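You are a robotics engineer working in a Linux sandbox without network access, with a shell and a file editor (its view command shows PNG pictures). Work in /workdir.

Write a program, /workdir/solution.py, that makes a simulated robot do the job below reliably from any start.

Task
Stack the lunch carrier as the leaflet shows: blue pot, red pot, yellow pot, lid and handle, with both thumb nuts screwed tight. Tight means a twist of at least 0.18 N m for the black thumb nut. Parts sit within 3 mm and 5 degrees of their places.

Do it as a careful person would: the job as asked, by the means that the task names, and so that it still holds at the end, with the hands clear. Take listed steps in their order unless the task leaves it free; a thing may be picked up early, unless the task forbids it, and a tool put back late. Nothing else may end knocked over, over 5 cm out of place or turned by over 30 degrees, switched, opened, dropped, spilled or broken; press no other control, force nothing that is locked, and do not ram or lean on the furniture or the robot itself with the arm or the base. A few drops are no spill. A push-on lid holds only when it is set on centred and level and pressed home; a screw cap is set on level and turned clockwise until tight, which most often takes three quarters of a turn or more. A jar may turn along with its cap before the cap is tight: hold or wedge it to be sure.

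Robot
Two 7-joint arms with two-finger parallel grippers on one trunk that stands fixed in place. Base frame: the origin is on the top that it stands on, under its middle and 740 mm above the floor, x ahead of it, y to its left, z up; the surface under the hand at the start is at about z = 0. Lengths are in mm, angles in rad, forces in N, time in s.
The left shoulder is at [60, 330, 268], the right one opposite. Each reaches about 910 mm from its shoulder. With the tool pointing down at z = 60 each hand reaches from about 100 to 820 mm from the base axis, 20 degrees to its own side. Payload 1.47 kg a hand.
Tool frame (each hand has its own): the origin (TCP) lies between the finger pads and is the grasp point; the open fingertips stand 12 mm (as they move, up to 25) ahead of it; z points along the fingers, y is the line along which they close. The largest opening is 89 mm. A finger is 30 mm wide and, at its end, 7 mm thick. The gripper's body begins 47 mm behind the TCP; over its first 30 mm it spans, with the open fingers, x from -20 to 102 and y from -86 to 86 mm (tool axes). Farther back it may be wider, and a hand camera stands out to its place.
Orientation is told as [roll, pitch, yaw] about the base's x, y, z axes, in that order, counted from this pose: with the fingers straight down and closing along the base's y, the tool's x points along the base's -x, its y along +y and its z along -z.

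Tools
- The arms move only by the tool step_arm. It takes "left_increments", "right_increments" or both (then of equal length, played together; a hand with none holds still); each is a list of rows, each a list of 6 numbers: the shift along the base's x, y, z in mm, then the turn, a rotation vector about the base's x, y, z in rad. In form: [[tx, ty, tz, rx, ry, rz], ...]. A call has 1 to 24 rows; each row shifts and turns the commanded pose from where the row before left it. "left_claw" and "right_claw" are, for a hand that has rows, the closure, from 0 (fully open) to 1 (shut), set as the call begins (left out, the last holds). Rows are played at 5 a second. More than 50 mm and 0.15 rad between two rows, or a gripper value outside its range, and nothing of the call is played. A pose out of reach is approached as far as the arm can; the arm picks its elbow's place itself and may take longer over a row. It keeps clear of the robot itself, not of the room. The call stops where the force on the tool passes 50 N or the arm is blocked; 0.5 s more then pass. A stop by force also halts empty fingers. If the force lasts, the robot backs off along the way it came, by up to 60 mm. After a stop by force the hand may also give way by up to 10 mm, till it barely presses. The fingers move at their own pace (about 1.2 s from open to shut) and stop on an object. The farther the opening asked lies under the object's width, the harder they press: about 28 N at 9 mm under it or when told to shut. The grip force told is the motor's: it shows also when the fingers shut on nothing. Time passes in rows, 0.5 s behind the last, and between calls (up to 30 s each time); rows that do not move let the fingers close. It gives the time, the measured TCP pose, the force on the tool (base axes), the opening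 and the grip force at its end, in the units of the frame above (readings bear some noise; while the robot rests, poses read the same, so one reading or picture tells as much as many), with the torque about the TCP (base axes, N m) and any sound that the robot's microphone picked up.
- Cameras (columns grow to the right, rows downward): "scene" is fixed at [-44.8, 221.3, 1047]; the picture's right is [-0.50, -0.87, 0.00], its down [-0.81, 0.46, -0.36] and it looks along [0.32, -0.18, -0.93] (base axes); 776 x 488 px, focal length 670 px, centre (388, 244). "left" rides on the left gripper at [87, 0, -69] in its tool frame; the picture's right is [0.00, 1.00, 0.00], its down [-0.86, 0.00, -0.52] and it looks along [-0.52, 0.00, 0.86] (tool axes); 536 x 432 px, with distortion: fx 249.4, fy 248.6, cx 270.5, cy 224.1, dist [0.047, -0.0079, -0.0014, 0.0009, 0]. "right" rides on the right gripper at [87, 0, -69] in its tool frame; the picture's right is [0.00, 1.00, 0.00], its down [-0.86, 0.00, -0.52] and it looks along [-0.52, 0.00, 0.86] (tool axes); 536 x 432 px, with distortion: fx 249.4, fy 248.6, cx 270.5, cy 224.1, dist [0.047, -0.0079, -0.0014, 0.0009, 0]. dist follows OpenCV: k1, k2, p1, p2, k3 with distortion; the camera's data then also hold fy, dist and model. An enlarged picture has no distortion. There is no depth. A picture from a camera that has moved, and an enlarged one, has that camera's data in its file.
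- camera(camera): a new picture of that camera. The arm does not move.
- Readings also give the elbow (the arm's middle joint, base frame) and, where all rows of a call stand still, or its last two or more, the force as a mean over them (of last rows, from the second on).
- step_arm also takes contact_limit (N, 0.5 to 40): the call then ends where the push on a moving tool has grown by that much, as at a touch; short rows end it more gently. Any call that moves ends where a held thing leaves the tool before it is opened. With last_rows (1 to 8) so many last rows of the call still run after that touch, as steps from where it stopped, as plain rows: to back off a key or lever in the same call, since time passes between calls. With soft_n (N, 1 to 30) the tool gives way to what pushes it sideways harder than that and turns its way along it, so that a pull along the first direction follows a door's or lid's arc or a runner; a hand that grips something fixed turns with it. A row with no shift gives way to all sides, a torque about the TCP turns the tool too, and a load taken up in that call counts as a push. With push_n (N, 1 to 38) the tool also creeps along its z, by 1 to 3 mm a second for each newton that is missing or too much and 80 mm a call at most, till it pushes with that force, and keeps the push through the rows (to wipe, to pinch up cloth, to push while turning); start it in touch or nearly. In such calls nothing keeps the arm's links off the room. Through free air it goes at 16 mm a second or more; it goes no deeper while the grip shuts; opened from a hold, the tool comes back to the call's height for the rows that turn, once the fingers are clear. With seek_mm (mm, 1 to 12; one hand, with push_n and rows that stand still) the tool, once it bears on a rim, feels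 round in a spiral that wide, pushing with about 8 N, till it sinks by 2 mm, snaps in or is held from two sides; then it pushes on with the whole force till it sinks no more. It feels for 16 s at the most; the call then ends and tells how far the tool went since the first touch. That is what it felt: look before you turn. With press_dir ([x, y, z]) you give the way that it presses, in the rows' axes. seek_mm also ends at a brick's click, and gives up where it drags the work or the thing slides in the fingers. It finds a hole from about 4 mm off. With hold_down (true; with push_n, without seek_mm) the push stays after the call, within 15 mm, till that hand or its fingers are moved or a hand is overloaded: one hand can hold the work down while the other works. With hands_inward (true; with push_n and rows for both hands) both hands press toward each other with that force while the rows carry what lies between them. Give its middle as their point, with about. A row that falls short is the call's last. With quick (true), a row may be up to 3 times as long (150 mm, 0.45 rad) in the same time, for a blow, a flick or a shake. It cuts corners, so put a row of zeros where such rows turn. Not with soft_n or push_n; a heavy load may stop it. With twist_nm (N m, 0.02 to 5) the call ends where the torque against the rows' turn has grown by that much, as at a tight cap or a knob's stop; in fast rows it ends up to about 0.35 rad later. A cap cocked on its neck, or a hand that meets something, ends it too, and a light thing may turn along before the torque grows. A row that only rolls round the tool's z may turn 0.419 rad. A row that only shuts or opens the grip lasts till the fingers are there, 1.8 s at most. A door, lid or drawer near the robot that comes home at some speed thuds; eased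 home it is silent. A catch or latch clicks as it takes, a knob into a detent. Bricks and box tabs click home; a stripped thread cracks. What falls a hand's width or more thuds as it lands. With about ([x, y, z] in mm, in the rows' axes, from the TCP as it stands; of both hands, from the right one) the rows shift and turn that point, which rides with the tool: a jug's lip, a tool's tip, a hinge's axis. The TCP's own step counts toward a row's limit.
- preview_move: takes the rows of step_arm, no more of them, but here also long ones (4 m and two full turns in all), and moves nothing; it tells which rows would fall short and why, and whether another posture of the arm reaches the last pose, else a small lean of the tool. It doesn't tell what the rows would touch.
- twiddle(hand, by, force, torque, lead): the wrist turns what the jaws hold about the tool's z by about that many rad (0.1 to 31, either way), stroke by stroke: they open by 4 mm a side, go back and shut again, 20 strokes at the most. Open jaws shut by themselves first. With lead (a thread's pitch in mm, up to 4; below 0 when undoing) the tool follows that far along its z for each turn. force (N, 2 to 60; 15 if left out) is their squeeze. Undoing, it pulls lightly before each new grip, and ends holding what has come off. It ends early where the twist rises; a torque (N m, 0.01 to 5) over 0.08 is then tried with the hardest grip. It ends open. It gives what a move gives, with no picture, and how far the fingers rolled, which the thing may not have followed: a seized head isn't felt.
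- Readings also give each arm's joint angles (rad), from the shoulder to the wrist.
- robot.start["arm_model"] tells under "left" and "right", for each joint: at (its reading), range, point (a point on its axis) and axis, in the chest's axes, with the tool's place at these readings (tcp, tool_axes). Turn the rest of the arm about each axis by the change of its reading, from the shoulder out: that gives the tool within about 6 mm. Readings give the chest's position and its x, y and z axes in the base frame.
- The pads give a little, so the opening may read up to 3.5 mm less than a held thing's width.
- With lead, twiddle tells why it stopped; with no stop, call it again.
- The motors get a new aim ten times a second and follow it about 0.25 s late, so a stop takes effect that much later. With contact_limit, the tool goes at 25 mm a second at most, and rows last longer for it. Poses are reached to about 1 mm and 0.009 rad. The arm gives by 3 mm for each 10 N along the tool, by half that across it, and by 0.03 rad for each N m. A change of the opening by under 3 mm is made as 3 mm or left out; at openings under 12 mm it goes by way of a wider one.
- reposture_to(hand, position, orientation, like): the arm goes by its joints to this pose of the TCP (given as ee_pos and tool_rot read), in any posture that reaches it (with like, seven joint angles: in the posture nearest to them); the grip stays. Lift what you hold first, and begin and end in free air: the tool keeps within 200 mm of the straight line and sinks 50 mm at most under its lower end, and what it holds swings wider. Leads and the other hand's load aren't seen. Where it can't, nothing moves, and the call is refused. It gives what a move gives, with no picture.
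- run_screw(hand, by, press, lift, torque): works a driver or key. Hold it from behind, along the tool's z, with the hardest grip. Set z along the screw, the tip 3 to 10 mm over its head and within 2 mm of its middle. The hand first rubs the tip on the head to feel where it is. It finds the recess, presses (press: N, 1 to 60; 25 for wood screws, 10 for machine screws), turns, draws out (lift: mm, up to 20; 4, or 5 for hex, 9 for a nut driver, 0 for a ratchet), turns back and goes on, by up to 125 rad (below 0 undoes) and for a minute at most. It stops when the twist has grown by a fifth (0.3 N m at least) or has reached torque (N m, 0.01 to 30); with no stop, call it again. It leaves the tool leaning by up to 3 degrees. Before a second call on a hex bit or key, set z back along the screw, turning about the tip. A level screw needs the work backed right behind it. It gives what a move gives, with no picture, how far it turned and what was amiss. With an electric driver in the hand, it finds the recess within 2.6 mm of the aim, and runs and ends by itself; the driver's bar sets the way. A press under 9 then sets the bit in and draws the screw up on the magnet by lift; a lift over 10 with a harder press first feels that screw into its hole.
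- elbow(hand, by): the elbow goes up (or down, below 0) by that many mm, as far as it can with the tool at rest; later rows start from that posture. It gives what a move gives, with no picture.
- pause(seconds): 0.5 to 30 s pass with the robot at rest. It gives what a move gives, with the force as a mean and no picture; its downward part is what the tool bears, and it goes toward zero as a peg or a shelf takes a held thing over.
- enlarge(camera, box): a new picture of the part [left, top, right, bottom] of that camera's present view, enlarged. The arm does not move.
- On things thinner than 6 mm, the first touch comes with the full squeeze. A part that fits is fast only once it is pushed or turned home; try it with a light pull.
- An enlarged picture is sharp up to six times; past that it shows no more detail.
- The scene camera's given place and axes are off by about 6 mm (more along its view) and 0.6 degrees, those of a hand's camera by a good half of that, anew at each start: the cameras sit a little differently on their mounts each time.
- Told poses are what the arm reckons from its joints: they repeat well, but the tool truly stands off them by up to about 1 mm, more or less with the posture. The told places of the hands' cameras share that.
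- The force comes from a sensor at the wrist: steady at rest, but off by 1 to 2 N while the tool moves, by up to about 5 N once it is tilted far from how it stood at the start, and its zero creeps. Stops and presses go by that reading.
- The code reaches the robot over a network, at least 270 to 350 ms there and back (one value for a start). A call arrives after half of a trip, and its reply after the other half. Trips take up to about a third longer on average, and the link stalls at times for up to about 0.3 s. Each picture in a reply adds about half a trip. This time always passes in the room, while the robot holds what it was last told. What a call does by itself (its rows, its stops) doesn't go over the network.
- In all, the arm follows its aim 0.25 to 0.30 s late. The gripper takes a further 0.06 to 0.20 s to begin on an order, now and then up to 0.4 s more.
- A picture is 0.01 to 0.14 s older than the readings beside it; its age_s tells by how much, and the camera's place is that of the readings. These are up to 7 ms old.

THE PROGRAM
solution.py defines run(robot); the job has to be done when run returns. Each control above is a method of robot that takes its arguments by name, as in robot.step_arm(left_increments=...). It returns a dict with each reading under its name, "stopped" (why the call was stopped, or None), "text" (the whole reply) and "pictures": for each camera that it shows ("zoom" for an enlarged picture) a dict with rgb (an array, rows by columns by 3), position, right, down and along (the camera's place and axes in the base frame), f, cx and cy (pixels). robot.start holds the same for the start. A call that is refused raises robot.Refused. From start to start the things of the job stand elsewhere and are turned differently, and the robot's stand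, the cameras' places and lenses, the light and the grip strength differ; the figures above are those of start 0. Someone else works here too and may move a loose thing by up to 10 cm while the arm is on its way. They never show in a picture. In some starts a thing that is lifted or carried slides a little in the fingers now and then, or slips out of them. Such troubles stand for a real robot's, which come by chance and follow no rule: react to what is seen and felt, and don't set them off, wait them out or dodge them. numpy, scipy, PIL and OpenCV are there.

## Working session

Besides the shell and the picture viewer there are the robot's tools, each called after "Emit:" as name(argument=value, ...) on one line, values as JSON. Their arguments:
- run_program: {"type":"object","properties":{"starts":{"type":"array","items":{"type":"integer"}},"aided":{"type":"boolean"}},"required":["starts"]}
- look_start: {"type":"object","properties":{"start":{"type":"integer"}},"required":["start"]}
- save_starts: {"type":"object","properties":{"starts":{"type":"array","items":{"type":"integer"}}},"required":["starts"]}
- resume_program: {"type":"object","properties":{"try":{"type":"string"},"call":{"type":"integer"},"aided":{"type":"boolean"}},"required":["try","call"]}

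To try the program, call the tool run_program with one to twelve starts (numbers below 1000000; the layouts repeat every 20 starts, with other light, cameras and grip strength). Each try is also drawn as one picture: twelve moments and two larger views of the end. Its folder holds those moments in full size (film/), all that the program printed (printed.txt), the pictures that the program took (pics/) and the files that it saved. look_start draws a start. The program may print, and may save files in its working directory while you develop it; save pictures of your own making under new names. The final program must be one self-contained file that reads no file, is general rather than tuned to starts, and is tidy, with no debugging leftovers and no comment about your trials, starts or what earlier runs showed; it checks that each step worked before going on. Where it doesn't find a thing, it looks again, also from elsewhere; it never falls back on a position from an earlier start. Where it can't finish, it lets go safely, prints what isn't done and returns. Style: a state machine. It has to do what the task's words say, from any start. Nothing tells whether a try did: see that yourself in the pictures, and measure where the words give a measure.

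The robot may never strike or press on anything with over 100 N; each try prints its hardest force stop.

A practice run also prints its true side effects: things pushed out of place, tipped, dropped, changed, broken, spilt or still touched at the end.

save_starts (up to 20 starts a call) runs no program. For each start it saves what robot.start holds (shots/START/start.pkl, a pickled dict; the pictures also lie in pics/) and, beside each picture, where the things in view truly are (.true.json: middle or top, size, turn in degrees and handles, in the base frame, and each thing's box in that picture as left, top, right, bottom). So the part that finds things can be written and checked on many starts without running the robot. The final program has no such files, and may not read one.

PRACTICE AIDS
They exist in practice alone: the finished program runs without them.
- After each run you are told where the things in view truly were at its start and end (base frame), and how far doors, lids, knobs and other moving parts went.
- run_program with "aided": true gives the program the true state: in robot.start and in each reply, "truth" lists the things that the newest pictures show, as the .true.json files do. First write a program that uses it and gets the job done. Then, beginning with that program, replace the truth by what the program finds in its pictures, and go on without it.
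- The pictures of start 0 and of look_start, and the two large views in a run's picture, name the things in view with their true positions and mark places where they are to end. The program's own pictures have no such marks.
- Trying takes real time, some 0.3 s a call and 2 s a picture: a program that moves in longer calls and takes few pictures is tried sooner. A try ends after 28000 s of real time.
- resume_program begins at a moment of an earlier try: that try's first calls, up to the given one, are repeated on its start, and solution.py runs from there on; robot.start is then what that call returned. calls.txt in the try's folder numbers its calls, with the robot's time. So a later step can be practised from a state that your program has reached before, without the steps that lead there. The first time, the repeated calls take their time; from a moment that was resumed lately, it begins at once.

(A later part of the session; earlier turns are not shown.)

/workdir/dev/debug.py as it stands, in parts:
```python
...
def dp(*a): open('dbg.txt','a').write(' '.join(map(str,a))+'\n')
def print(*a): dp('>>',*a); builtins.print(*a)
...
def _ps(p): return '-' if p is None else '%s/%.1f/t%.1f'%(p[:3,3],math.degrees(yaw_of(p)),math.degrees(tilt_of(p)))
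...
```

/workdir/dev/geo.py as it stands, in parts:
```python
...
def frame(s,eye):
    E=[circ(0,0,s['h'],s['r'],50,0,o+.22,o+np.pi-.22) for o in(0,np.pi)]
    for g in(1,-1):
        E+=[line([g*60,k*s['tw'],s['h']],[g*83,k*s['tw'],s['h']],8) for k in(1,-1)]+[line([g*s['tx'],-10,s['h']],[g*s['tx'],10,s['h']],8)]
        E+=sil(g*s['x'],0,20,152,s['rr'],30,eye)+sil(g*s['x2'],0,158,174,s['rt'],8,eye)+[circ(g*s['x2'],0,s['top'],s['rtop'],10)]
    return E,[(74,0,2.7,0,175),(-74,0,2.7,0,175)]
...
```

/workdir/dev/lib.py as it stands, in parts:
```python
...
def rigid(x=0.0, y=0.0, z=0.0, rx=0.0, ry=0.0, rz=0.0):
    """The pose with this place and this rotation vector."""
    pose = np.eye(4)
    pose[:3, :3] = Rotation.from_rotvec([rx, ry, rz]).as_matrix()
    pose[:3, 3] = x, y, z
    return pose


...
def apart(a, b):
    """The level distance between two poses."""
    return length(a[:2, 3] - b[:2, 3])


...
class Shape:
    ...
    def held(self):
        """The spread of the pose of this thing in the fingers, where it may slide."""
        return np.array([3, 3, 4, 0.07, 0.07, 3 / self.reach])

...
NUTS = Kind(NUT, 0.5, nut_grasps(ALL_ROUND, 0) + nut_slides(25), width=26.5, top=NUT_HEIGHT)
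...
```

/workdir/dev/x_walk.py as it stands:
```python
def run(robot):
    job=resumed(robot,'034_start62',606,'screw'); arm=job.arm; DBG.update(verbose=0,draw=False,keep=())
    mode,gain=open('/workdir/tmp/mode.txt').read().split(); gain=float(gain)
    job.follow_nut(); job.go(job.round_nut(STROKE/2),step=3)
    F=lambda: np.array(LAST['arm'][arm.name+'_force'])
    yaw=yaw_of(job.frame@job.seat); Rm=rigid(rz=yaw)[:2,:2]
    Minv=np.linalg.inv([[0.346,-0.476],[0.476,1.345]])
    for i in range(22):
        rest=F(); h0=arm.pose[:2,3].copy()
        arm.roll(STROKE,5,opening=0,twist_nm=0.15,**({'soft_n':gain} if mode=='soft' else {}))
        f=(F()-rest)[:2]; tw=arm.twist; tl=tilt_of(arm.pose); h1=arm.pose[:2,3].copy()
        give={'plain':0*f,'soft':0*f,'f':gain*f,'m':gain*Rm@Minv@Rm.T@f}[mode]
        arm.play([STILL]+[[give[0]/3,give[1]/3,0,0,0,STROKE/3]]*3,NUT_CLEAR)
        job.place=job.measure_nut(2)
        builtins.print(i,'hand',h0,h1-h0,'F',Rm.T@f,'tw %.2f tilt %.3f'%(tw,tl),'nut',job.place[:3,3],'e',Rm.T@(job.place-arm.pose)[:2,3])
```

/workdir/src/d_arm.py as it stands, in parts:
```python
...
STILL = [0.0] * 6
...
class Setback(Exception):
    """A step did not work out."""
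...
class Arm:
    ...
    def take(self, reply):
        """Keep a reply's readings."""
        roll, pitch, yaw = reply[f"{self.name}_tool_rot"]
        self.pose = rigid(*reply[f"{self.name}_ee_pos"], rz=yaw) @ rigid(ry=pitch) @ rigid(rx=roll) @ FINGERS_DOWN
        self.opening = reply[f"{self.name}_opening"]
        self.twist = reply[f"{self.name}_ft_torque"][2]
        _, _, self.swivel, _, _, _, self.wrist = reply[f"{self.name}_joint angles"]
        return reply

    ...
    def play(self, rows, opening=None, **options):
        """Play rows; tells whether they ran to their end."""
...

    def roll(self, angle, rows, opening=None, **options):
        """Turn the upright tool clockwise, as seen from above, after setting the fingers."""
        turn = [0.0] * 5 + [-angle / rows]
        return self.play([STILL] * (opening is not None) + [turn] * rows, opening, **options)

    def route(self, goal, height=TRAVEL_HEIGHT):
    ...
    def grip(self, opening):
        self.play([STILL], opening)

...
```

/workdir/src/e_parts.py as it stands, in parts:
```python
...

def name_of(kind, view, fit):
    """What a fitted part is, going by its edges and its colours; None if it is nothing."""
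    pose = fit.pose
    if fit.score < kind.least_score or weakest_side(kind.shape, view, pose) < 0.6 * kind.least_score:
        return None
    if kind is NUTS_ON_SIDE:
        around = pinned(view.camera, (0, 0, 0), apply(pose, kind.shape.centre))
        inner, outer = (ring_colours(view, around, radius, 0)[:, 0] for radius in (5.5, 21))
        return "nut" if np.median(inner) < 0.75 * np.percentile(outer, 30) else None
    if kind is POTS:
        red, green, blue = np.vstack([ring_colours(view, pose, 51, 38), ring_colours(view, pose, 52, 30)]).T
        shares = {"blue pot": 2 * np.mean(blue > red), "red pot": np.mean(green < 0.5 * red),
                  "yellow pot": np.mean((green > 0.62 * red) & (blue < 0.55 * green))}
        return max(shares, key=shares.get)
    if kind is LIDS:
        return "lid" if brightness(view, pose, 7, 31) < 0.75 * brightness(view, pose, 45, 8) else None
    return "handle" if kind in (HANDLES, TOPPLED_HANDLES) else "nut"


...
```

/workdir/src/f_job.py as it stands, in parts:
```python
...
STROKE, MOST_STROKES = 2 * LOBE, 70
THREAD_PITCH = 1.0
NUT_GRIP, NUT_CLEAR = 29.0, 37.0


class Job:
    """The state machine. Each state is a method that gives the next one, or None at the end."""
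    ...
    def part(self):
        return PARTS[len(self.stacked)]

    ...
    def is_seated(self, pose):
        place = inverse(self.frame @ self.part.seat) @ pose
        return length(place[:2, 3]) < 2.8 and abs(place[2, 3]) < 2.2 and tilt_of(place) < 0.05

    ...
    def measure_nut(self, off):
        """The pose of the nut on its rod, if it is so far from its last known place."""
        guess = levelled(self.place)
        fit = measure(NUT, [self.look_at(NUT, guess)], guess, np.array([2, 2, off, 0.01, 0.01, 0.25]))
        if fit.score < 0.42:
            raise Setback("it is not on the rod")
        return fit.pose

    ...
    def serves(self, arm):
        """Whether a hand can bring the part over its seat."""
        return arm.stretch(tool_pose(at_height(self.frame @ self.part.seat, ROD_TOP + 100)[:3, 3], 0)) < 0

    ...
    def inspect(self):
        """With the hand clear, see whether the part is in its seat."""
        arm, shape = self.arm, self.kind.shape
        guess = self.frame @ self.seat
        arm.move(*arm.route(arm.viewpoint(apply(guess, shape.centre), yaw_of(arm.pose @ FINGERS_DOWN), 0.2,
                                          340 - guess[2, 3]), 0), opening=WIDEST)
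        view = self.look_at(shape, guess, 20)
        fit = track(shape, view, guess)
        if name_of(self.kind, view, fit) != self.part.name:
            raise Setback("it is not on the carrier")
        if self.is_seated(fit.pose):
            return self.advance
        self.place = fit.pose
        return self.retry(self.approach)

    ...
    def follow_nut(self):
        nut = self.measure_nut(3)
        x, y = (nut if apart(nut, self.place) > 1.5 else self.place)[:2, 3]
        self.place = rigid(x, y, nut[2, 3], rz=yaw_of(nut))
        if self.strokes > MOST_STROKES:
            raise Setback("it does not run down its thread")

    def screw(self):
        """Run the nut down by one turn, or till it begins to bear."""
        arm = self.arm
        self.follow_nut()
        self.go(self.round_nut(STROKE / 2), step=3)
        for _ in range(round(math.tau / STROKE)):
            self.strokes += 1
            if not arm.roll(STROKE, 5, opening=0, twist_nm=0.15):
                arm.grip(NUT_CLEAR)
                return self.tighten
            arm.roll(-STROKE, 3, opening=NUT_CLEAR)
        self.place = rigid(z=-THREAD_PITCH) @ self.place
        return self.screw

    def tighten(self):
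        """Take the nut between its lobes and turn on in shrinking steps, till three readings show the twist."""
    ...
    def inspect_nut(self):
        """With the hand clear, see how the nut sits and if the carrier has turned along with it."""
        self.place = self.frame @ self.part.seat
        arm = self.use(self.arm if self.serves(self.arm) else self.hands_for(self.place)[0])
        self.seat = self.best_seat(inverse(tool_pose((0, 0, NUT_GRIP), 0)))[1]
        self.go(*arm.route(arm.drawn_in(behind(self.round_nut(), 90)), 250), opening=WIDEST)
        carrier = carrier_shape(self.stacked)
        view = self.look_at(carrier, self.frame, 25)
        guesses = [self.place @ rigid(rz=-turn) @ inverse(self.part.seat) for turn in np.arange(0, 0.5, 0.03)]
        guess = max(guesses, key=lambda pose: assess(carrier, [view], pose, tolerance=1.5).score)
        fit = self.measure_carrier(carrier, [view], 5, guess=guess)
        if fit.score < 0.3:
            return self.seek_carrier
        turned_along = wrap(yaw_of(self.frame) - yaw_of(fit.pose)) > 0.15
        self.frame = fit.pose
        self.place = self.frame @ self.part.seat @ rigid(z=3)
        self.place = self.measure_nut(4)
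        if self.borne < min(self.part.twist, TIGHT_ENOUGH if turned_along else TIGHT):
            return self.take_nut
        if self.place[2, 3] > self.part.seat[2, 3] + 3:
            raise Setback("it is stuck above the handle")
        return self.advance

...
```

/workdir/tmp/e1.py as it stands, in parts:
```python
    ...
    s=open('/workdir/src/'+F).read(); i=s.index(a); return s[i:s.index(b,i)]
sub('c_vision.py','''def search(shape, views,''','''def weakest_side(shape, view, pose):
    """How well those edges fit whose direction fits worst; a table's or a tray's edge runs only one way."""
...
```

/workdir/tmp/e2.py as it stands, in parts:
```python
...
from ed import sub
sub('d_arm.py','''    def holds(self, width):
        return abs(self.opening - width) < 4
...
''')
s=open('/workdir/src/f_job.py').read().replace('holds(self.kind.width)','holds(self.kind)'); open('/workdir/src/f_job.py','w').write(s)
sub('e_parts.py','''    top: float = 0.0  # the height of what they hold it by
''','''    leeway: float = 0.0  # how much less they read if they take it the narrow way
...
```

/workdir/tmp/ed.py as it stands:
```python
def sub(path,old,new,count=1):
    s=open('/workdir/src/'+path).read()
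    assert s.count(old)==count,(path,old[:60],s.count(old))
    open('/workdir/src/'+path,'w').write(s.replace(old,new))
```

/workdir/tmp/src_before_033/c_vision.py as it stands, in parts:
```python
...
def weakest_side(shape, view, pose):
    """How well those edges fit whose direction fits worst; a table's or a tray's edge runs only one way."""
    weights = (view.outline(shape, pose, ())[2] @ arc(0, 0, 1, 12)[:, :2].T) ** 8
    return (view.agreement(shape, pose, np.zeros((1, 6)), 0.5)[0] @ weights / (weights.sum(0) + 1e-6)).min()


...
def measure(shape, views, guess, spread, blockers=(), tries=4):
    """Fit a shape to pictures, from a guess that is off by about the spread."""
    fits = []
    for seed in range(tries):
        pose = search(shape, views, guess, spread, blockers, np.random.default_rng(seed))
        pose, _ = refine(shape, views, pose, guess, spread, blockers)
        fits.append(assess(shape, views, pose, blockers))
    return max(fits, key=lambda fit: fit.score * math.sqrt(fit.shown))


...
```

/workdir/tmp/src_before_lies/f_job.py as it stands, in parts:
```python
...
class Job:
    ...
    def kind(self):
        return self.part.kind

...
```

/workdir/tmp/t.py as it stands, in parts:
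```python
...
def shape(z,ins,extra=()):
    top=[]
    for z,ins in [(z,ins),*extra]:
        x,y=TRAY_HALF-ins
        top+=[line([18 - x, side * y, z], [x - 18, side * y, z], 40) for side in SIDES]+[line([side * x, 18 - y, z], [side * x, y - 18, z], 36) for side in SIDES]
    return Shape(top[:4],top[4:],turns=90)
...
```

Emit:
resume_program(try="034_start62", call=256)

```text
start 62: the program crashed; ended at 647 s after 20 calls; force stops 0; side effects: vianda handle is still touched; vianda nut is still touched; picture: runs/035_start62/film.png
truly, at the start (base frame, mm): lunch carrier frame middle [384.0, 207.0, 88.0], turned -66.0 degrees; blue lunch pot middle [435.0, 464.0, 27.0], turned -94.0 degrees; red lunch pot middle [443.0, -35.0, 27.0], turned -90.0 degrees; yellow lunch pot middle [289.0, 474.0, 27.0], turned -94.0 degrees; white lunch pot lid middle [295.0, -7.0, 21.0], turned -90.0 degrees; carrying handle middle [390.0, -163.0, 41.0], turned 0.0 degrees; black thumb nut middle [258.0, -157.0, 13.0], turned 118.0 degrees; black thumb nut middle [166.0, -167.0, 8.0], turned -80.0 degrees; brown parts tray middle [370.0, -65.0, 9.0], turned -90.0 degrees; lunch carrier leaflet middle [635.0, 195.0, 133.0], turned -90.0 degrees; brown parts tray middle [362.0, 469.0, 7.0], turned -94.0 degrees
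truly, at the end (base frame, mm): lunch carrier frame middle [377.0, 221.0, 88.0], turned -62.0 degrees; blue lunch pot middle [378.0, 221.0, 28.0], turned -62.0 degrees; red lunch pot middle [377.0, 221.0, 68.0], turned -62.0 degrees; yellow lunch pot middle [377.0, 220.0, 108.0], turned -62.0 degrees; white lunch pot lid middle [376.0, 220.0, 140.0], turned -80.0 degrees; carrying handle middle [379.0, 221.0, 162.0], turned 118.0 degrees; black thumb nut middle [258.0, -157.0, 13.0], turned 118.0 degrees; black thumb nut middle [343.0, 287.0, 174.0], turned -48.0 degrees; brown parts tray middle [362.0, 469.0, 7.0], turned -94.0 degrees; lunch carrier leaflet middle [635.0, 195.0, 133.0], turned -90.0 degrees; brown parts tray middle [370.0, -65.0, 9.0], turned -90.0 degrees
0 hand [353.5 273.1] [-1.2  0.2] F [1.4 3.3] tw 0.05 tilt 0.003 nut [353.4 274.8 167.9] e [ 1.8 -0.5]
1 hand [353.7 273. ] [-1.3  1. ] F [3.5 2. ] tw 0.05 tilt 0.003 nut [353.5 275.8 167.7] e [ 2.5 -1.3]
2 hand [353.3 273. ] [-1.   1.3] F [3.6 2.5] tw 0.03 tilt 0.003 nut [353.4 276.6 167.4] e [ 2.5 -1.7]
3 hand [352.8 273.6] [-0.2  0.6] F [4.4 0.1] tw 0.05 tilt 0.000 nut [354.2 277.6 168.4] e [ 3.7 -2.7]
4 hand [353.1 273.2] [-1.   1.3] F [5.4 2.4] tw 0.06 tilt 0.004 nut [354.  279.4 169.9] e [ 4.9 -1.9]
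Traceback (most recent call last):
  File "solution.py", line 1687, in run
    job.place=job.measure_nut(2)
              ~~~~~~~~~~~~~~~^^^
  File "solution.py", line 1155, in measure_nut
    raise Setback("it is not on the rod")
<run_path>.Setback: it is not on the rod
```

```bash
cd /workdir && echo "m 0.12" > tmp/mode.txt
```

```text
(no output)
```

Emit:
resume_program(try="034_start62", call=256)

```text
start 62: the program ran to its end; ended at 736 s after 68 calls; force stops 0; side effects: none; picture: runs/036_start62/film.png
truly, at the start (base frame, mm): lunch carrier frame middle [384.0, 207.0, 88.0], turned -66.0 degrees; blue lunch pot middle [435.0, 464.0, 27.0], turned -94.0 degrees; red lunch pot middle [443.0, -35.0, 27.0], turned -90.0 degrees; yellow lunch pot middle [289.0, 474.0, 27.0], turned -94.0 degrees; white lunch pot lid middle [295.0, -7.0, 21.0], turned -90.0 degrees; carrying handle middle [390.0, -163.0, 41.0], turned 0.0 degrees; black thumb nut middle [258.0, -157.0, 13.0], turned 118.0 degrees; black thumb nut middle [166.0, -167.0, 8.0], turned -80.0 degrees; brown parts tray middle [370.0, -65.0, 9.0], turned -90.0 degrees; lunch carrier leaflet middle [635.0, 195.0, 133.0], turned -90.0 degrees; brown parts tray middle [362.0, 469.0, 7.0], turned -94.0 degrees
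truly, at the end (base frame, mm): lunch carrier frame middle [383.0, 209.0, 88.0], turned -66.0 degrees; blue lunch pot middle [384.0, 209.0, 28.0], turned -66.0 degrees; red lunch pot middle [383.0, 209.0, 68.0], turned -66.0 degrees; yellow lunch pot middle [383.0, 208.0, 108.0], turned -66.0 degrees; white lunch pot lid middle [382.0, 208.0, 140.0], turned -83.0 degrees; carrying handle middle [382.0, 209.0, 162.0], turned 115.0 degrees; black thumb nut middle [258.0, -157.0, 13.0], turned 118.0 degrees; black thumb nut middle [353.0, 276.0, 171.0], turned -80.0 degrees; brown parts tray middle [362.0, 469.0, 7.0], turned -94.0 degrees; lunch carrier leaflet middle [635.0, 195.0, 133.0], turned -90.0 degrees; brown parts tray middle [370.0, -65.0, 9.0], turned -90.0 degrees
0 hand [353.1 273.2] [-0.5  0.7] F [4.3 2.6] tw 0.05 tilt 0.001 nut [353.5 275.  167.8] e [ 0.5 -1.1]
1 hand [352.7 274.1] [-0.2  0.5] F [0.1 0.5] tw 0.03 tilt 0.007 nut [353.2 275.  167.7] e [ 0.7 -0.6]
2 hand [352.9 274.1] [-0.3  0.5] F [3.2 2.2] tw 0.01 tilt 0.004 nut [353.4 275.1 167.4] e [-0.9 -0.4]
3 hand [352.7 275.7] [0.  0.2] F [-0.5 -0.7] tw -0.01 tilt 0.002 nut [353.3 275.3 167.4] e [ 0.3 -0.3]
4 hand [353.1 274.9] [-0.5  0.1] F [ 0.3 -0.1] tw 0.04 tilt 0.003 nut [352.9 275.2 166.9] e [ 0.2 -0.2]
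5 hand [352.8 274.9] [-0.2  0.1] F [-0.2  0.3] tw 0.02 tilt 0.002 nut [353.3 275.2 166.8] e [ 0.  -0.9]
6 hand [352.5 274.8] [-0.4 -0.2] F [-0.2  0.2] tw 0.04 tilt 0.004 nut [353.3 274.9 166.8] e [-0.2 -1.1]
7 hand [352.2 274.6] [-0.1  0.5] F [0.  0.1] tw 0.01 tilt 0.002 nut [352.6 274.9 166.6] e [-0.3 -0.3]
8 hand [352.3 275.1] [-0.3  0.4] F [-0.4  0.1] tw 0.02 tilt 0.002 nut [352.6 274.9 166.5] e [-0.5  0. ]
9 hand [352.4 275.3] [-0.4 -0.1] F [0.2 0.5] tw 0.04 tilt 0.005 nut [352.7 275.1 166.1] e [-0.2 -0.1]
10 hand [352.5 275.2] [-0.2  0. ] F [-0.3  1.3] tw 0.01 tilt 0.004 nut [353.2 275.5 165.8] e [ 0.6 -0.7]
11 hand [352.7 274.7] [-0.4  0.5] F [0.2 0.4] tw 0.02 tilt 0.003 nut [352.9 275.4 165.6] e [-0.1 -0.6]
12 hand [352.4 275.3] [-0.5 -0.2] F [0.1 0.3] tw 0.05 tilt 0.007 nut [352.7 275.5 165.3] e [ 0.4 -0.3]
13 hand [352.6 275. ] [-0.7  0.1] F [0.5 3. ] tw 0.04 tilt 0.004 nut [352.8 275.4 165.3] e [-0.  -0.6]
14 hand [352.2 275.2] [-0.5  0.1] F [0.4 0.6] tw 0.02 tilt 0.003 nut [352.6 275.6 165. ] e [-0.2 -0.6]
15 hand [352.  275.5] [-0.3  0. ] F [-0.2  0.3] tw 0.03 tilt 0.003 nut [352.7 275.7 164.7] e [-0.3 -0.8]
16 hand [351.8 275.7] [-0.1  0. ] F [ 3.2 -0.1] tw 0.05 tilt 0.003 nut [352.5 275.5 164.6] e [-1.   0.1]
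17 hand [352.2 276.5] [ 0.  -0.2] F [-0.3 -0.1] tw 0.02 tilt 0.002 nut [352.4 275.8 164.5] e [-0.7 -0.1]
18 hand [352.1 276.4] [-0.1  0.1] F [-0.3 -0.2] tw 0.02 tilt 0.006 nut [352.7 275.8 164.4] e [-0.8 -0.4]
19 hand [352.  276.3] [-0.1 -0.2] F [-0.7 -0.4] tw -0.01 tilt 0.003 nut [352.9 275.8 164.3] e [-0.3 -0.6]
20 hand [352.2 275.9] [-0.1  0.1] F [0.5 1.3] tw 0.01 tilt 0.002 nut [352.6 275.7 163.9] e [-0.2 -0.1]
21 hand [352.4 275.9] [-0.5  0.1] F [ 0.3 -0.1] tw 0.01 tilt 0.005 nut [352.5 275.9 163.7] e [-0.6  0.2]
```

```bash
cd /workdir && cat > tmp/scores.py <<'E'
import glob,re,collections,numpy as np,sys
D=collections.defaultdict(list)
for f in sorted(sum((glob.glob('/workdir/runs/%s_*/dbg.txt'%n) for n in sys.argv[1:]),[])):
    st=None; prev=None
    for l in open(f):
        m=re.match(r'\d+s (\w+) (.*)',l)
        if m: st=m.group(1); prev=None; continue
        m=re.match(r'\s+m\d+ (\w+) .* sc ([\d.]+) n (\d+) (\[[^\]]*\])?',l)
        if m:
            key=(st,m.group(1)); v=float(m.group(2))
            if m.group(4) and ', ' in m.group(4): v=min(eval(m.group(4))); key+=('minview',)
            D[key].append((v,f.split('/')[3][:3]+'_'+f.split('start')[1][:2]))
        m=re.match(r'\s+m\d+ nut_at .*\] (NUTS\w*) .* ([\d.]+)$',l)
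        if m: D[(st,m.group(1))].append((float(m.group(2)),f.split('/')[3][:3]+'_'+f.split('start')[1][:2]))
for k in sorted(D):
    v=sorted(D[k]); print(' '.join(k).ljust(28),len(v),'med %.2f'%v[len(v)//2][0],' '.join('%.2f(%s)'%x for x in v[:5]))
E
python tmp/scores.py 023 030 031 034
```

```text
aim FRAME minview            223 med 0.43 0.18(031_33) 0.19(023_45) 0.21(023_45) 0.22(031_25) 0.22(034_65)
aim HANDLE                   84 med 0.63 0.55(031_24) 0.57(023_43) 0.57(030_27) 0.57(031_24) 0.58(030_24)
aim LID                      76 med 0.65 0.62(030_27) 0.62(030_35) 0.62(031_35) 0.62(034_62) 0.62(034_62)
aim NUT                      134 med 0.64 0.52(023_41) 0.53(023_41) 0.56(023_54) 0.56(030_27) 0.57(023_45)
aim POT                      232 med 0.70 0.28(023_43) 0.62(034_62) 0.64(023_43) 0.64(030_35) 0.64(031_33)
aim carrier                  115 med 0.53 0.43(034_62) 0.45(031_33) 0.46(034_65) 0.47(031_29) 0.47(034_60)
aim carrier minview          184 med 0.47 0.36(034_70) 0.37(023_45) 0.37(030_30) 0.38(023_43) 0.38(023_43)
approach HANDLE              69 med 0.56 0.52(023_45) 0.52(030_35) 0.52(034_65) 0.53(023_43) 0.53(030_35)
approach LID                 49 med 0.76 0.74(030_24) 0.74(031_24) 0.75(023_59) 0.75(030_22) 0.75(030_24)
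approach NUT                 52 med 0.71 0.60(023_41) 0.61(023_41) 0.65(023_49) 0.67(023_51) 0.67(023_53)
approach NUTS                101 med 0.69 0.28(030_27) 0.37(030_20) 0.37(034_63) 0.39(034_65) 0.45(031_25)
approach NUTS_ON_HEAD        2 med 0.72 0.72(030_24) 0.72(031_21)
approach NUTS_ON_SIDE        13 med 0.45 0.22(030_22) 0.23(030_35) 0.24(031_35) 0.25(030_26) 0.25(031_33)
approach POT                 120 med 0.74 0.62(023_43) 0.67(031_33) 0.68(030_33) 0.69(023_41) 0.69(023_58)
approach TOPPLED_HANDLE      2 med 0.72 0.64(030_22) 0.72(030_30)
calibrate POT                304 med 0.71 0.63(023_41) 0.64(023_49) 0.64(023_56) 0.64(034_60) 0.65(023_41)
inspect HANDLE               71 med 0.47 0.11(031_24) 0.18(031_24) 0.39(034_65) 0.39(034_65) 0.40(034_65)
inspect LID                  38 med 0.75 0.72(034_68) 0.73(034_71) 0.74(023_53) 0.74(023_54) 0.74(023_56)
inspect POT                  124 med 0.57 0.22(030_22) 0.23(030_22) 0.24(030_22) 0.30(023_43) 0.32(030_27)
inspect_nut NUT              153 med 0.71 0.62(030_22) 0.63(034_62) 0.63(034_62) 0.65(023_43) 0.65(034_62)
inspect_nut carrier          154 med 0.42 0.17(034_62) 0.33(031_35) 0.33(031_35) 0.34(023_41) 0.34(023_41)
lower HANDLE                 43 med 0.58 0.53(030_27) 0.54(023_43) 0.54(023_59) 0.54(023_59) 0.54(031_24)
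lower LID                    38 med 0.67 0.63(031_33) 0.64(031_21) 0.64(034_62) 0.64(034_67) 0.65(023_53)
lower POT                    114 med 0.65 0.58(023_59) 0.61(023_53) 0.61(030_33) 0.61(031_25) 0.61(031_33)
pick HANDLE                  55 med 0.64 0.56(031_24) 0.60(023_41) 0.60(023_54) 0.60(030_27) 0.61(023_43)
pick LID                     47 med 0.67 0.65(023_58) 0.65(031_24) 0.65(031_24) 0.65(034_65) 0.66(023_43)
pick NUT                     117 med 0.66 0.56(023_41) 0.58(034_67) 0.59(034_61) 0.60(030_24) 0.61(023_54)
pick POT                     118 med 0.73 0.62(023_43) 0.67(023_58) 0.67(030_22) 0.67(030_33) 0.67(031_33)
recover HANDLE               1 med 0.62 0.62(023_45)
recover POT                  1 med 0.70 0.70(023_43)
screw NUT                    456 med 0.68 0.60(023_41) 0.60(023_41) 0.62(023_41) 0.62(031_21) 0.63(023_41)
search HANDLE                12 med 0.19 0.04(034_65) 0.11(034_65) 0.13(034_65) 0.16(034_65) 0.18(034_65)
search NUTS                  141 med 0.69 0.26(030_27) 0.31(034_63) 0.35(031_25) 0.35(034_65) 0.40(034_69)
search NUTS_ON_HEAD          3 med 0.56 0.50(031_24) 0.56(030_24) 0.68(031_21)
search NUTS_ON_SIDE          74 med 0.50 0.35(030_30) 0.37(030_35) 0.38(030_30) 0.40(030_24) 0.40(031_25)
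search TOPPLED_HANDLE        15 med 0.28 0.20(034_65) 0.20(034_65) 0.22(034_65) 0.24(034_65) 0.26(034_65)
start_nut NUT                67 med 0.62 0.54(031_21) 0.55(034_61) 0.56(023_41) 0.56(023_54) 0.57(030_27)
take_nut NUT                 57 med 0.69 0.62(030_27) 0.63(023_41) 0.63(023_41) 0.63(023_41) 0.63(023_41)
tighten NUT                  148 med 0.68 0.60(023_41) 0.60(023_41) 0.60(023_41) 0.61(023_41) 0.61(030_27)
```

```bash
cd /workdir && cat > tmp/e3.py <<'E'
import sys; sys.path.insert(0,'/workdir/tmp')
from ed import sub
sub('d_arm.py','''        self.twist = reply[f"{self.name}_ft_torque"][2]
''','''        self.force, self.twist = np.array(reply[f"{self.name}_force"]), reply[f"{self.name}_ft_torque"][2]
''')
sub('d_arm.py','''    def roll(self, angle, rows, opening=None, **options):
        """Turn the upright tool clockwise, as seen from above, after setting the fingers."""
        turn = [0.0] * 5 + [-angle / rows]
        return self.play([STILL] * (opening is not None) + [turn] * rows, opening, **options)
''','''    def roll(self, angle, rows, opening=None, shift=(0, 0), **options):
        """Turn the upright tool clockwise, as seen from above, after setting the fingers."""
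        turn = (np.r_[shift, 0, 0, 0, -angle] / rows).tolist()
        return self.play([STILL] * (opening is not None) + [turn] * rows, opening, **options)
''')
sub('f_job.py','''THREAD_PITCH = 1.0
''','''THREAD_PITCH = 1.0
GIVE = 0.12  # mm for each N of side force
''')
sub('f_job.py','''        nut = self.measure_nut(3)
        x, y = (nut if apart(nut, self.place) > 1.5 else self.place)[:2, 3]
''','''        nut = self.measure_nut(3)
        x, y = (nut if apart(nut, self.arm.pose) > 1.3 else self.arm.pose)[:2, 3]
''')
sub('f_job.py','''        """Run the nut down by one turn, or till it begins to bear."""
''','''        """Run the nut down by one turn, or till it begins to bear.

        Fingers that turn it off its axis drag the carrier along, so the side force
        at the end of each stroke is used to centre the next.
        """
''')
sub('f_job.py','''            self.strokes += 1
            if not arm.roll(STROKE, 5, opening=0, twist_nm=0.15):
                arm.grip(NUT_CLEAR)
                return self.tighten
            arm.roll(-STROKE, 3, opening=NUT_CLEAR)
''','''            self.strokes += 1
            rest, along_pads = arm.force, arm.pose[:2, 0]
            if not arm.roll(STROKE, 5, opening=0, twist_nm=0.15):
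                arm.grip(NUT_CLEAR)
                return self.tighten
            drag = np.eye(2) - np.outer(arm.pose[:2, 0], along_pads)
            off_centre = np.linalg.solve(drag, GIVE * (arm.force - rest)[:2])
            arm.roll(-STROKE, 3, opening=NUT_CLEAR, shift=off_centre.clip(-1.5, 1.5))
''')
sub('e_parts.py','''def name_of(kind, view, fit):
    """What a fitted part is, going by its edges and its colours; None if it is nothing."""
    pose = fit.pose
    if fit.score < kind.least_score or weakest_side(kind.shape, view, pose) < 0.6 * kind.least_score:
''','''def name_of(kind, view, fit, expected=False):
    """What a fitted part is, going by its edges and its colours; None if it is nothing.

    Less is asked of the edges of a part that is just where it was expected.
    """
    pose, least = fit.pose, kind.least_score * (0.72 if expected else 1)
    if fit.score < least or weakest_side(kind.shape, view, pose) < 0.6 * least:
''')
sub('f_job.py','''        if name_of(self.kind, view, fit) != self.part.name:
            raise Setback("it is not on the carrier")
        if self.is_seated(fit.pose):
            return self.advance
''','''        seated = self.is_seated(fit.pose)
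        if name_of(self.kind, view, fit, expected=seated) != self.part.name:
            raise Setback("it is not on the carrier")
        if seated:
            return self.advance
''')
sub('c_vision.py','''    fits = []
    for scale, tries in ((1, 4), (2.5, 10), (6, 16)):
        if all(fit.score < 0.48 for fit in fits):
            fits.append(measure(shape, [view], guess, scale * shape.held(), tries=tries))
    return max(fits, key=lambda fit: fit.score)
''','''    best = measure(shape, [view], guess, shape.held())
    for scale, tries in ((2.5, 10), (6, 16)):
        if best.score < 0.48:
            fit = measure(shape, [view], guess, scale * shape.held(), tries=tries)
            best = fit if fit.score > best.score + 0.02 else best
    return best
''')
sub('f_job.py','''        if fit.score < 0.3:
            return self.seek_carrier
''','''        if fit.score < 0.26:
            return self.seek_carrier
''')
E
python tmp/e3.py; cat > dev/x_move.py <<'E'

# practice only: spoil the remembered place of the carrier, as if someone had moved it
_aim=Job.aim; MOVE={}
def _aim2(self):
    if not MOVE:
        rnd=np.random.default_rng(int(self.robot.start['pictures']['left']['rgb'].sum()))
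        MOVE.update(rnd=rnd,todo=set(rnd.choice(7,3,replace=False).tolist())); dp('moves',MOVE['todo'])
    n=len(self.stacked); rnd=MOVE['rnd']
    if n in MOVE['todo'] and self.serves(self.arm):
        MOVE['todo'].discard(n); a=rnd.uniform(0,6.28); d=rnd.uniform(15,100)
        self.frame=rigid(d*math.cos(a),d*math.sin(a))@self.frame@rigid(rz=rnd.uniform(-0.3,0.3)); builtins.print('MOVED %.0f'%d); dp('   MOVED',_ps(self.frame))
    return _aim(self)
_aim2.__name__='aim'; Job.aim=_aim2
E
dev/build.sh dev/debug.py dev/x_move.py
```

```text
(no output)
```

Emit:
run_program(starts=[62,65,72,73,74,76], aided=true)

```text
start 62: the program ran to its end; ended at 1345 s after 584 calls; force stops 0; side effects: none; picture: runs/037_start62/film.png
truly, at the start (base frame, mm): lunch carrier frame middle [384.0, 207.0, 88.0], turned -66.0 degrees; blue lunch pot middle [435.0, 464.0, 27.0], turned -94.0 degrees; red lunch pot middle [443.0, -35.0, 27.0], turned -90.0 degrees; yellow lunch pot middle [289.0, 474.0, 27.0], turned -94.0 degrees; white lunch pot lid middle [295.0, -7.0, 21.0], turned -90.0 degrees; carrying handle middle [390.0, -163.0, 41.0], turned 0.0 degrees; black thumb nut middle [258.0, -157.0, 13.0], turned 118.0 degrees; black thumb nut middle [166.0, -167.0, 8.0], turned -80.0 degrees; brown parts tray middle [370.0, -65.0, 9.0], turned -90.0 degrees; lunch carrier leaflet middle [635.0, 195.0, 133.0], turned -90.0 degrees; brown parts tray middle [362.0, 469.0, 7.0], turned -94.0 degrees
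truly, at the end (base frame, mm): lunch carrier frame middle [384.0, 207.0, 88.0], turned -66.0 degrees; blue lunch pot middle [385.0, 207.0, 28.0], turned -66.0 degrees; red lunch pot middle [384.0, 208.0, 68.0], turned -66.0 degrees; yellow lunch pot middle [383.0, 206.0, 108.0], turned -66.0 degrees; white lunch pot lid middle [383.0, 207.0, 140.0], turned -84.0 degrees; carrying handle middle [383.0, 207.0, 162.0], turned -67.0 degrees; black thumb nut middle [414.0, 140.0, 170.0], turned 132.0 degrees; black thumb nut middle [354.0, 275.0, 169.0], turned -40.0 degrees; brown parts tray middle [362.0, 469.0, 7.0], turned -94.0 degrees
MOVED 40
red pot: the carrier is not where it was
MOVED 74
yellow pot: the carrier is not where it was
MOVED 90
handle: the carrier is not where it was
handle: the carrier is not where it was
The carrier is stacked and both nuts are tight.

start 65: the program ran to its end; ended at 1199 s after 519 calls; force stops 0; side effects: none; picture: runs/037_start65/film.png
truly, at the start (base frame, mm): lunch carrier frame middle [414.0, 177.0, 88.0], turned 0.0 degrees; blue lunch pot middle [419.0, 404.0, 27.0], turned -88.0 degrees; red lunch pot middle [431.0, -89.0, 27.0], turned -86.0 degrees; yellow lunch pot middle [274.0, 456.0, 27.0], turned 99.0 degrees; white lunch pot lid middle [281.0, -71.0, 21.0], turned -86.0 degrees; carrying handle middle [387.0, -220.0, 41.0], turned 4.0 degrees; black thumb nut middle [249.0, -242.0, 13.0], turned -82.0 degrees; lunch carrier leaflet middle [634.0, 140.0, 133.0], turned -90.0 degrees; brown parts tray middle [360.0, -124.0, 9.0], turned -86.0 degrees; brown parts tray middle [346.0, 401.0, 7.0], turned -88.0 degrees
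truly, at the end (base frame, mm): lunch carrier frame middle [413.0, 177.0, 88.0], turned -1.0 degrees; blue lunch pot middle [414.0, 177.0, 28.0], turned 179.0 degrees; red lunch pot middle [414.0, 177.0, 68.0], turned -1.0 degrees; yellow lunch pot middle [414.0, 177.0, 108.0], turned -1.0 degrees; white lunch pot lid middle [415.0, 178.0, 140.0], turned -75.0 degrees; carrying handle middle [412.0, 177.0, 162.0], turned 178.0 degrees; black thumb nut middle [487.0, 176.0, 169.0], turned 134.0 degrees; black thumb nut middle [339.0, 178.0, 170.0], turned -173.0 degrees; brown parts tray middle [346.0, 401.0, 7.0], turned -88.0 degrees
MOVED 92
red pot: the carrier is not where it was
MOVED 28
MOVED 70
nut: the carrier is not where it was
The carrier is stacked and both nuts are tight.

start 72: the program ran to its end; ended at 1271 s after 571 calls; force stops 0; side effects: none; picture: runs/037_start72/film.png
truly, at the start (base frame, mm): lunch carrier frame middle [337.0, 147.0, 88.0], turned 35.0 degrees; blue lunch pot middle [375.0, 406.0, 27.0], turned -86.0 degrees; red lunch pot middle [393.0, -85.0, 27.0], turned -90.0 degrees; yellow lunch pot middle [229.0, 395.0, 27.0], turned -86.0 degrees; white lunch pot lid middle [245.0, -57.0, 21.0], turned -90.0 degrees; carrying handle middle [340.0, -213.0, 41.0], turned 0.0 degrees; black thumb nut middle [76.0, -162.0, 8.0], turned 11.0 degrees; black thumb nut middle [73.0, -231.0, 8.0], turned -66.0 degrees; lunch carrier leaflet middle [585.0, 145.0, 133.0], turned -90.0 degrees; brown parts tray middle [320.0, -115.0, 9.0], turned -90.0 degrees; brown parts tray middle [302.0, 401.0, 7.0], turned -86.0 degrees
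truly, at the end (base frame, mm): lunch carrier frame middle [337.0, 148.0, 88.0], turned 32.0 degrees; blue lunch pot middle [337.0, 148.0, 28.0], turned -148.0 degrees; red lunch pot middle [336.0, 149.0, 68.0], turned -148.0 degrees; yellow lunch pot middle [337.0, 149.0, 108.0], turned 32.0 degrees; white lunch pot lid middle [338.0, 149.0, 140.0], turned -79.0 degrees; carrying handle middle [336.0, 147.0, 162.0], turned 32.0 degrees; black thumb nut middle [399.0, 188.0, 169.0], turned -40.0 degrees; black thumb nut middle [274.0, 109.0, 170.0], turned -85.0 degrees; brown parts tray middle [302.0, 401.0, 7.0], turned -86.0 degrees
MOVED 16
MOVED 69
lid: the carrier is not where it was
nut: it is not where it was
MOVED 84
nut: the carrier is not where it was
nut: the hand did not get where it was to go
The carrier is stacked and both nuts are tight.

start 73: the program ran to its end; ended at 221 s after 117 calls; force stops 0; side effects: none; picture: runs/037_start73/film.png
truly, at the start (base frame, mm): lunch carrier frame middle [351.0, 151.0, 88.0], turned -6.0 degrees; blue lunch pot middle [427.0, 403.0, 27.0], turned -85.0 degrees; red lunch pot middle [443.0, -85.0, 27.0], turned -90.0 degrees; yellow lunch pot middle [281.0, 391.0, 27.0], turned -85.0 degrees; white lunch pot lid middle [295.0, -57.0, 21.0], turned -90.0 degrees; carrying handle middle [390.0, -213.0, 41.0], turned 0.0 degrees; black thumb nut middle [154.0, -154.0, 8.0], turned -79.0 degrees; black thumb nut middle [77.0, -196.0, 8.0], turned -135.0 degrees; brown parts tray middle [370.0, -115.0, 9.0], turned -90.0 degrees; lunch carrier leaflet middle [635.0, 145.0, 133.0], turned -90.0 degrees; brown parts tray middle [354.0, 397.0, 7.0], turned -85.0 degrees
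truly, at the end (base frame, mm): lunch carrier frame middle [351.0, 151.0, 88.0], turned -6.0 degrees; blue lunch pot middle [427.0, 404.0, 27.0], turned -85.0 degrees; red lunch pot middle [443.0, -85.0, 27.0], turned -90.0 degrees; yellow lunch pot middle [281.0, 391.0, 27.0], turned -85.0 degrees; white lunch pot lid middle [295.0, -57.0, 21.0], turned -90.0 degrees; carrying handle middle [390.0, -213.0, 41.0], turned 0.0 degrees; black thumb nut middle [154.0, -154.0, 8.0], turned -79.0 degrees; black thumb nut middle [77.0, -196.0, 8.0], turned -135.0 degrees; brown parts tray middle [354.0, 397.0, 7.0], turned -85.0 degrees
MOVED 91
blue pot: the carrier is not where it was
blue pot: the carrier is not where it was
blue pot: the carrier is not where it was
blue pot: the carrier is not where it was
blue pot: the carrier is not where it was
blue pot: the carrier is not where it was
blue pot: the carrier is not where it was
blue pot: the carrier is not where it was
blue pot: the carrier is not where it was
blue pot: the carrier is not where it was
blue pot: the carrier is not where it was
blue pot: the carrier is not where it was
Not done: blue pot, red pot, yellow pot, lid, handle, nut, nut, nut

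start 74: the program ran to its end; ended at 1199 s after 558 calls; force stops 0; side effects: none; picture: runs/037_start74/film.png
truly, at the start (base frame, mm): lunch carrier frame middle [273.0, 158.0, 88.0], turned -165.0 degrees; blue lunch pot middle [413.0, 433.0, 27.0], turned -95.0 degrees; red lunch pot middle [443.0, -85.0, 27.0], turned -90.0 degrees; yellow lunch pot middle [277.0, 437.0, 27.0], turned 84.0 degrees; white lunch pot lid middle [295.0, -57.0, 21.0], turned -90.0 degrees; carrying handle middle [390.0, -213.0, 41.0], turned 0.0 degrees; black thumb nut middle [162.0, -170.0, 8.0], turned -174.0 degrees; black thumb nut middle [315.0, -264.0, 8.0], turned -157.0 degrees; brown parts tray middle [370.0, -115.0, 9.0], turned -90.0 degrees; lunch carrier leaflet middle [635.0, 145.0, 133.0], turned -90.0 degrees; brown parts tray middle [340.0, 439.0, 7.0], turned -95.0 degrees
truly, at the end (base frame, mm): lunch carrier frame middle [274.0, 150.0, 88.0], turned -175.0 degrees; blue lunch pot middle [274.0, 150.0, 28.0], turned 5.0 degrees; red lunch pot middle [274.0, 150.0, 68.0], turned -175.0 degrees; yellow lunch pot middle [273.0, 150.0, 108.0], turned -175.0 degrees; white lunch pot lid middle [273.0, 152.0, 140.0], turned -85.0 degrees; carrying handle middle [274.0, 151.0, 162.0], turned -175.0 degrees; black thumb nut middle [348.0, 157.0, 169.0], turned 94.0 degrees; black thumb nut middle [200.0, 143.0, 170.0], turned 122.0 degrees; brown parts tray middle [340.0, 439.0, 7.0], turned -95.0 degrees
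MOVED 45
yellow pot: it met a rod's tip
MOVED 79
lid: the carrier is not where it was
MOVED 33
handle: the carrier is not where it was
The carrier is stacked and both nuts are tight.

start 76: the program ran to its end; ended at 1140 s after 529 calls; force stops 0; side effects: none; picture: runs/037_start76/film.png
truly, at the start (base frame, mm): lunch carrier frame middle [291.0, 117.0, 88.0], turned 175.0 degrees; blue lunch pot middle [365.0, 440.0, 27.0], turned -81.0 degrees; red lunch pot middle [393.0, -85.0, 27.0], turned -90.0 degrees; yellow lunch pot middle [221.0, 418.0, 27.0], turned -81.0 degrees; white lunch pot lid middle [245.0, -57.0, 21.0], turned -90.0 degrees; carrying handle middle [340.0, -213.0, 41.0], turned 0.0 degrees; black thumb nut middle [292.0, -152.0, 13.0], turned -117.0 degrees; lunch carrier leaflet middle [584.0, 95.0, 133.0], turned -90.0 degrees; brown parts tray middle [320.0, -115.0, 9.0], turned -90.0 degrees
truly, at the end (base frame, mm): lunch carrier frame middle [292.0, 111.0, 88.0], turned 167.0 degrees; blue lunch pot middle [293.0, 110.0, 28.0], turned -13.0 degrees; red lunch pot middle [292.0, 111.0, 68.0], turned -13.0 degrees; yellow lunch pot middle [293.0, 111.0, 108.0], turned 168.0 degrees; white lunch pot lid middle [293.0, 110.0, 140.0], turned -127.0 degrees; carrying handle middle [292.0, 111.0, 162.0], turned 168.0 degrees; black thumb nut middle [220.0, 127.0, 169.0], turned 6.0 degrees; black thumb nut middle [365.0, 95.0, 170.0], turned 123.0 degrees; brown parts tray middle [293.0, 429.0, 7.0], turned -81.0 degrees
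MOVED 89
blue pot: the carrier is not where it was
MOVED 82
lid: the carrier is not where it was
MOVED 45
nut: the carrier is not where it was
The carrier is stacked and both nuts are tight.
```

```bash
cd /workdir && f() { grep -v ' nut_at.*None' runs/037_start$1/dbg.txt | grep -m1 -B$3 -A$4 "$2" | cut -c1-150; echo ------; }; f 73 MOVED 8 14; f 74 'met a rod' 16 10; f 72 'did not get' 22 8; grep -n -B3 -A3 "did not get" runs/037_start72/dbg.txt >/dev/null; awk '$1>76 && $1<115' runs/037_start73/log.txt | cut -c1-150; ls runs/037_start73/pics | sed -n 6,20p
```

```text
34s approach blue pot 
   grasp left open 24 lean 0.00 yaw -1.49 
   m5 POT [427.1 402.7   6.1]/94.5/t0.1 sc 0.72 n 198  
   true frame [351,151,88]/-6/t0 part [427,403,27]/-85/t0
48s pick blue pot 
   m6 POT [423.2 403.3  35.6]/95.2/t4.9 sc 0.72 n 169  
   slid [ 0.6 -2.9  5.5  4.8  0.1 -0.8] held [-0.  50.6 55.6] open 6.3
moves {0, 3, 4}
   MOVED [442.  161.5  -0. ]/-175.5/t0.1
57s aim blue pot 
   m7 carrier [492.3 141.1   0.5]/178.1/t0.0 sc 0.31 n 191  
   m8 POT [492.5 142.2 180.1]/-1.8/t0.3 sc 0.66 n 171  
   slid [-0.  -0.1 -0.6  0.3 -0.2  0.1] held [-0.  50.5 55. ] open 6.7
   true frame [351,151,88]/-6/t0 part [493,143,201]/178/t0
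>> blue pot: the carrier is not where it was
67s recover blue pot 
   m9 POT [492.7 142.3 212.7]/-1.8/t0.4 sc 0.67 n 171  
   slid [-0.  -0.3  0.1  0.  -0.1  0. ] held [-0.1 50.2 55.2] open 6.7
70s aim blue pot 
   m10 carrier [498.7 133.5   0.5]/173.4/t0.3 sc 0.33 n 333  
   m11 POT [500.2 134.  180.5]/-6.6/t0.1 sc 0.66 n 170  
   slid [ 0.2 -0.2 -0.3 -0.   0.1 -0.1] held [ 0.2 50.  54.9] open 6.3
   true frame [351,151,88]/-6/t0 part [500,134,202]/174/t0
------
   m25 POT [276.9 436.3   5.5]/84.4/t0.1 sc 0.72 n 197  
   true frame [273,158,88]/-165/t0 part [277,437,27]/84/t0
252s pick yellow pot 
   m26 POT [280.5 435.9  36.1]/84.3/t4.6 sc 0.72 n 170  
   slid [-0.   4.   4.7 -4.5  0.1 -0.1] held [ -0.9 -50.   53.8] open 6.8
   MOVED [236.8 131.3   0.4]/17.9/t0.1
262s aim yellow pot 
   m27 carrier [274.  158.3   0.6]/10.0/t0.1 sc 0.43 n 284  
   m28 POT [273.8 157.6 179.7]/10.0/t0.2 sc 0.70 n 170  
   slid [ 0.1 -0.1 -0.6 -0.   0.   0.1] held [ -0.8 -50.   53.2] open 6.8
   m29 FRAME [273.1 159.    0.7]/11.4/t0.2 sc 0.32 n 202 [0.31, 0.32] 
   m30 POT [273.5 160.4 152.9]/11.6/t0.3 sc 0.71 n 170  
   slid [0.3 0.  0.4 0.  0.1 0. ] held [ -0.5 -50.   53.6] open 6.8
   true frame [273,158,88]/-165/t0 part [274,160,175]/11/t0
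278s thread yellow pot 
   ! step_arm stopped in row 8 (left hand): the force on the tool changed  [284.9, 106.4, 194.0] [-0.2, 0.2, -1.8] 6.8
>> yellow pot: it met a rod's tip
281s recover yellow pot 
   m31 POT [273.1 158.6 212.2]/11.3/t0.0 sc 0.71 n 170  
   slid [-0.3  0.3 -0.1  0.2 -0.1 -0. ] held [ -0.8 -49.7  53.5] open 6.8
283s aim yellow pot 
   extra {'left hand out of reach, approached as far as the arm can': 'row 1'}
   m32 carrier [272.8 156.8   1. ]/15.0/t0.1 sc 0.49 n 494  
   m33 POT [272.1 156.2 180.2]/-165.0/t0.6 sc 0.73 n 171  
   slid [ 0.  -0.5 -0.3 -0.1  0.2 -0.1] held [ -0.8 -50.2  53.2] open 6.8
   m34 FRAME [272.7 157.5   0.3]/15.4/t0.1 sc 0.41 n 301 [0.45, 0.35] 
   m35 POT [272.7 157.8 152.8]/-164.5/t0.1 sc 0.71 n 170  
------
881s search nut 
   m138 nut_at [ 214.3 -170.9] NUTS [ 212.8 -171.4   -3. ]/-4.3/t0.0 0.67
890s approach nut 
   grasp right open 36 lean 0.00 yaw -0.49 
   m162 nut_at [ 212.8 -171.4] NUTS [ 216.  -171.1    6.5]/-4.3/t0.0 0.73
   true frame [337,148,88]/34/t0 part [399,189,169]/-39/t0 [216,-172,13]/31/t0
918s pick nut 
   m163 NUT [ 216.5 -169.7   41.9]/-3.7/t0.2 sc 0.67 n 111  [399,189,169]/-39/t0 [216,-170,48]/32/t0
   slid [ 0.3  1.6 -0.2 -0.3 -0.1 -0.6] held [-0.2  1.  26.9] open 26.8
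   MOVED [417.4 122.7   1.5]/24.2/t0.2
932s aim nut 
   m164 carrier [405.8 122.8   0.1]/26.0/t0.1 sc 0.06 n 697 [0.04, 0.08] 
   true frame [337,148,88]/34/t0 part [399,189,169]/-39/t0 [327,142,278]/-95/t0
939s seek_carrier nut 
>> nut: the carrier is not where it was
957s recover nut 
   m165 NUT [ 299.7 -480.2  314.3]/-62.0/t2.2 sc 0.64 n 113  [399,189,169]/-39/t0 [300,-481,320]/-25/t0
   slid [ 0.8 -1.1  0.2  1.4  1.9  0.3] held [ 0.5 -0.1 27. ] open 26.8
958s aim nut 
   extra {'heard': 'thud'}
   ! step_arm stopped in row 11 (right hand): the held thing left the tool [303.4, -262.2, 326.1] [1.0, 0.2, -0.3] 0.0
   true frame [337,148,88]/34/t0 part [399,189,169]/-39/t0 [303,-298,12]/-19/t0
>> nut: the hand did not get where it was to go
962s recover nut 
967s inspect_nut nut 
   m166 carrier [339.3 149.2   1.1]/33.7/t0.5 sc 0.54 n 226  
   m167 NUT [275.3 107.2 144. ]/28.0/t0.3 sc 0.16 n 119  [399,189,169]/-39/t0 [303,-298,8]/-19/t0
   true frame [337,148,88]/34/t0 part [399,189,169]/-39/t0 [303,-298,8]/-19/t0
971s search nut 
   m171 nut_at [ 302.3 -296.5] NUTS [ 302.5 -297.1    0.3]/16.8/t0.0 0.66
977s approach nut 
------
78.0 step_arm l n8 {} | [506.9, 188.0, 231.0] [0.084, -0.007, 3.021] F[0.1, 0.3, -2.4] T[0.08, 0.0, 0.0] op6.3 q3 0.30 q7 0.11 
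81.3 step_arm l n4 {} | [506.7, 188.0, 262.9] [0.084, -0.007, 3.021] F[0.1, 0.3, -2.3] T[0.08, 0.0, 0.0] op6.7 q3 0.29 q7 0.11 
85.1 step_arm l n8 {} | [495.0, 83.8, 331.2] [0.084, -0.014, 3.021] F[0.0, 0.3, -2.3] T[0.09, -0.02, 0.01] op6.7 q3 0.40 q7 0.36 
89.1 step_arm l n8 {} | [513.9, 178.1, 230.4] [0.091, -0.014, 2.917] F[0.0, 0.2, -2.2] T[0.09, -0.02, 0.01] op6.7 q3 0.30 q7 0.02 
92.5 step_arm l n5 {} | [513.9, 178.2, 263.1] [0.087, -0.014, 2.916] F[0.0, 0.2, -2.5] T[0.08, -0.03, 0.01] op6.7 q3 0.30 q7 0.03 
96.1 step_arm l n8 {} | [491.7, 74.8, 332.1] [0.089, -0.009, 2.923] F[0.0, 0.1, -2.1] T[0.11, -0.01, 0.0] op6.7 q3 0.40 q7 0.28 
100.2 step_arm l n9 {} | [511.7, 179.6, 231.3] [0.086, -0.01, 2.932] F[-0.2, 0.1, -2.4] T[0.11, -0.05, 0.01] op6.3 q3 0.29 q7 0.04 
103.5 step_arm l n4 {} | [511.9, 179.5, 262.3] [0.086, -0.01, 2.932] F[-0.1, 0.2, -2.6] T[0.09, -0.04, 0.01] op6.7 q3 0.29 q7 0.04 
107.2 step_arm l n8 {} | [490.7, 76.7, 332.1] [0.086, -0.01, 2.932] F[-0.1, 0.1, -2.5] T[0.11, -0.05, 0.01] op6.7 q3 0.39 q7 0.29 
111.2 step_arm l n9 {} | [511.5, 178.4, 231.8] [0.085, 0.0, 2.924] F[-0.1, 0.2, -2.6] T[0.09, -0.02, 0.01] op6.3 q3 0.28 q7 0.03 
114.5 step_arm l n4 {} | [511.9, 179.0, 262.9] [0.085, 0.0, 2.925] F[0.0, 0.3, -2.6] T[0.09, -0.03, 0.01] op6.3 q3 0.28 q7 0.03 
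000_scene.png
004_zoom.json
004_zoom.png
009_zoom.json
009_zoom.png
013_zoom.json
013_zoom.png
017_zoom.json
017_zoom.png
020_zoom.json
020_zoom.png
026_zoom.json
026_zoom.png
032_zoom.json
032_zoom.png
```

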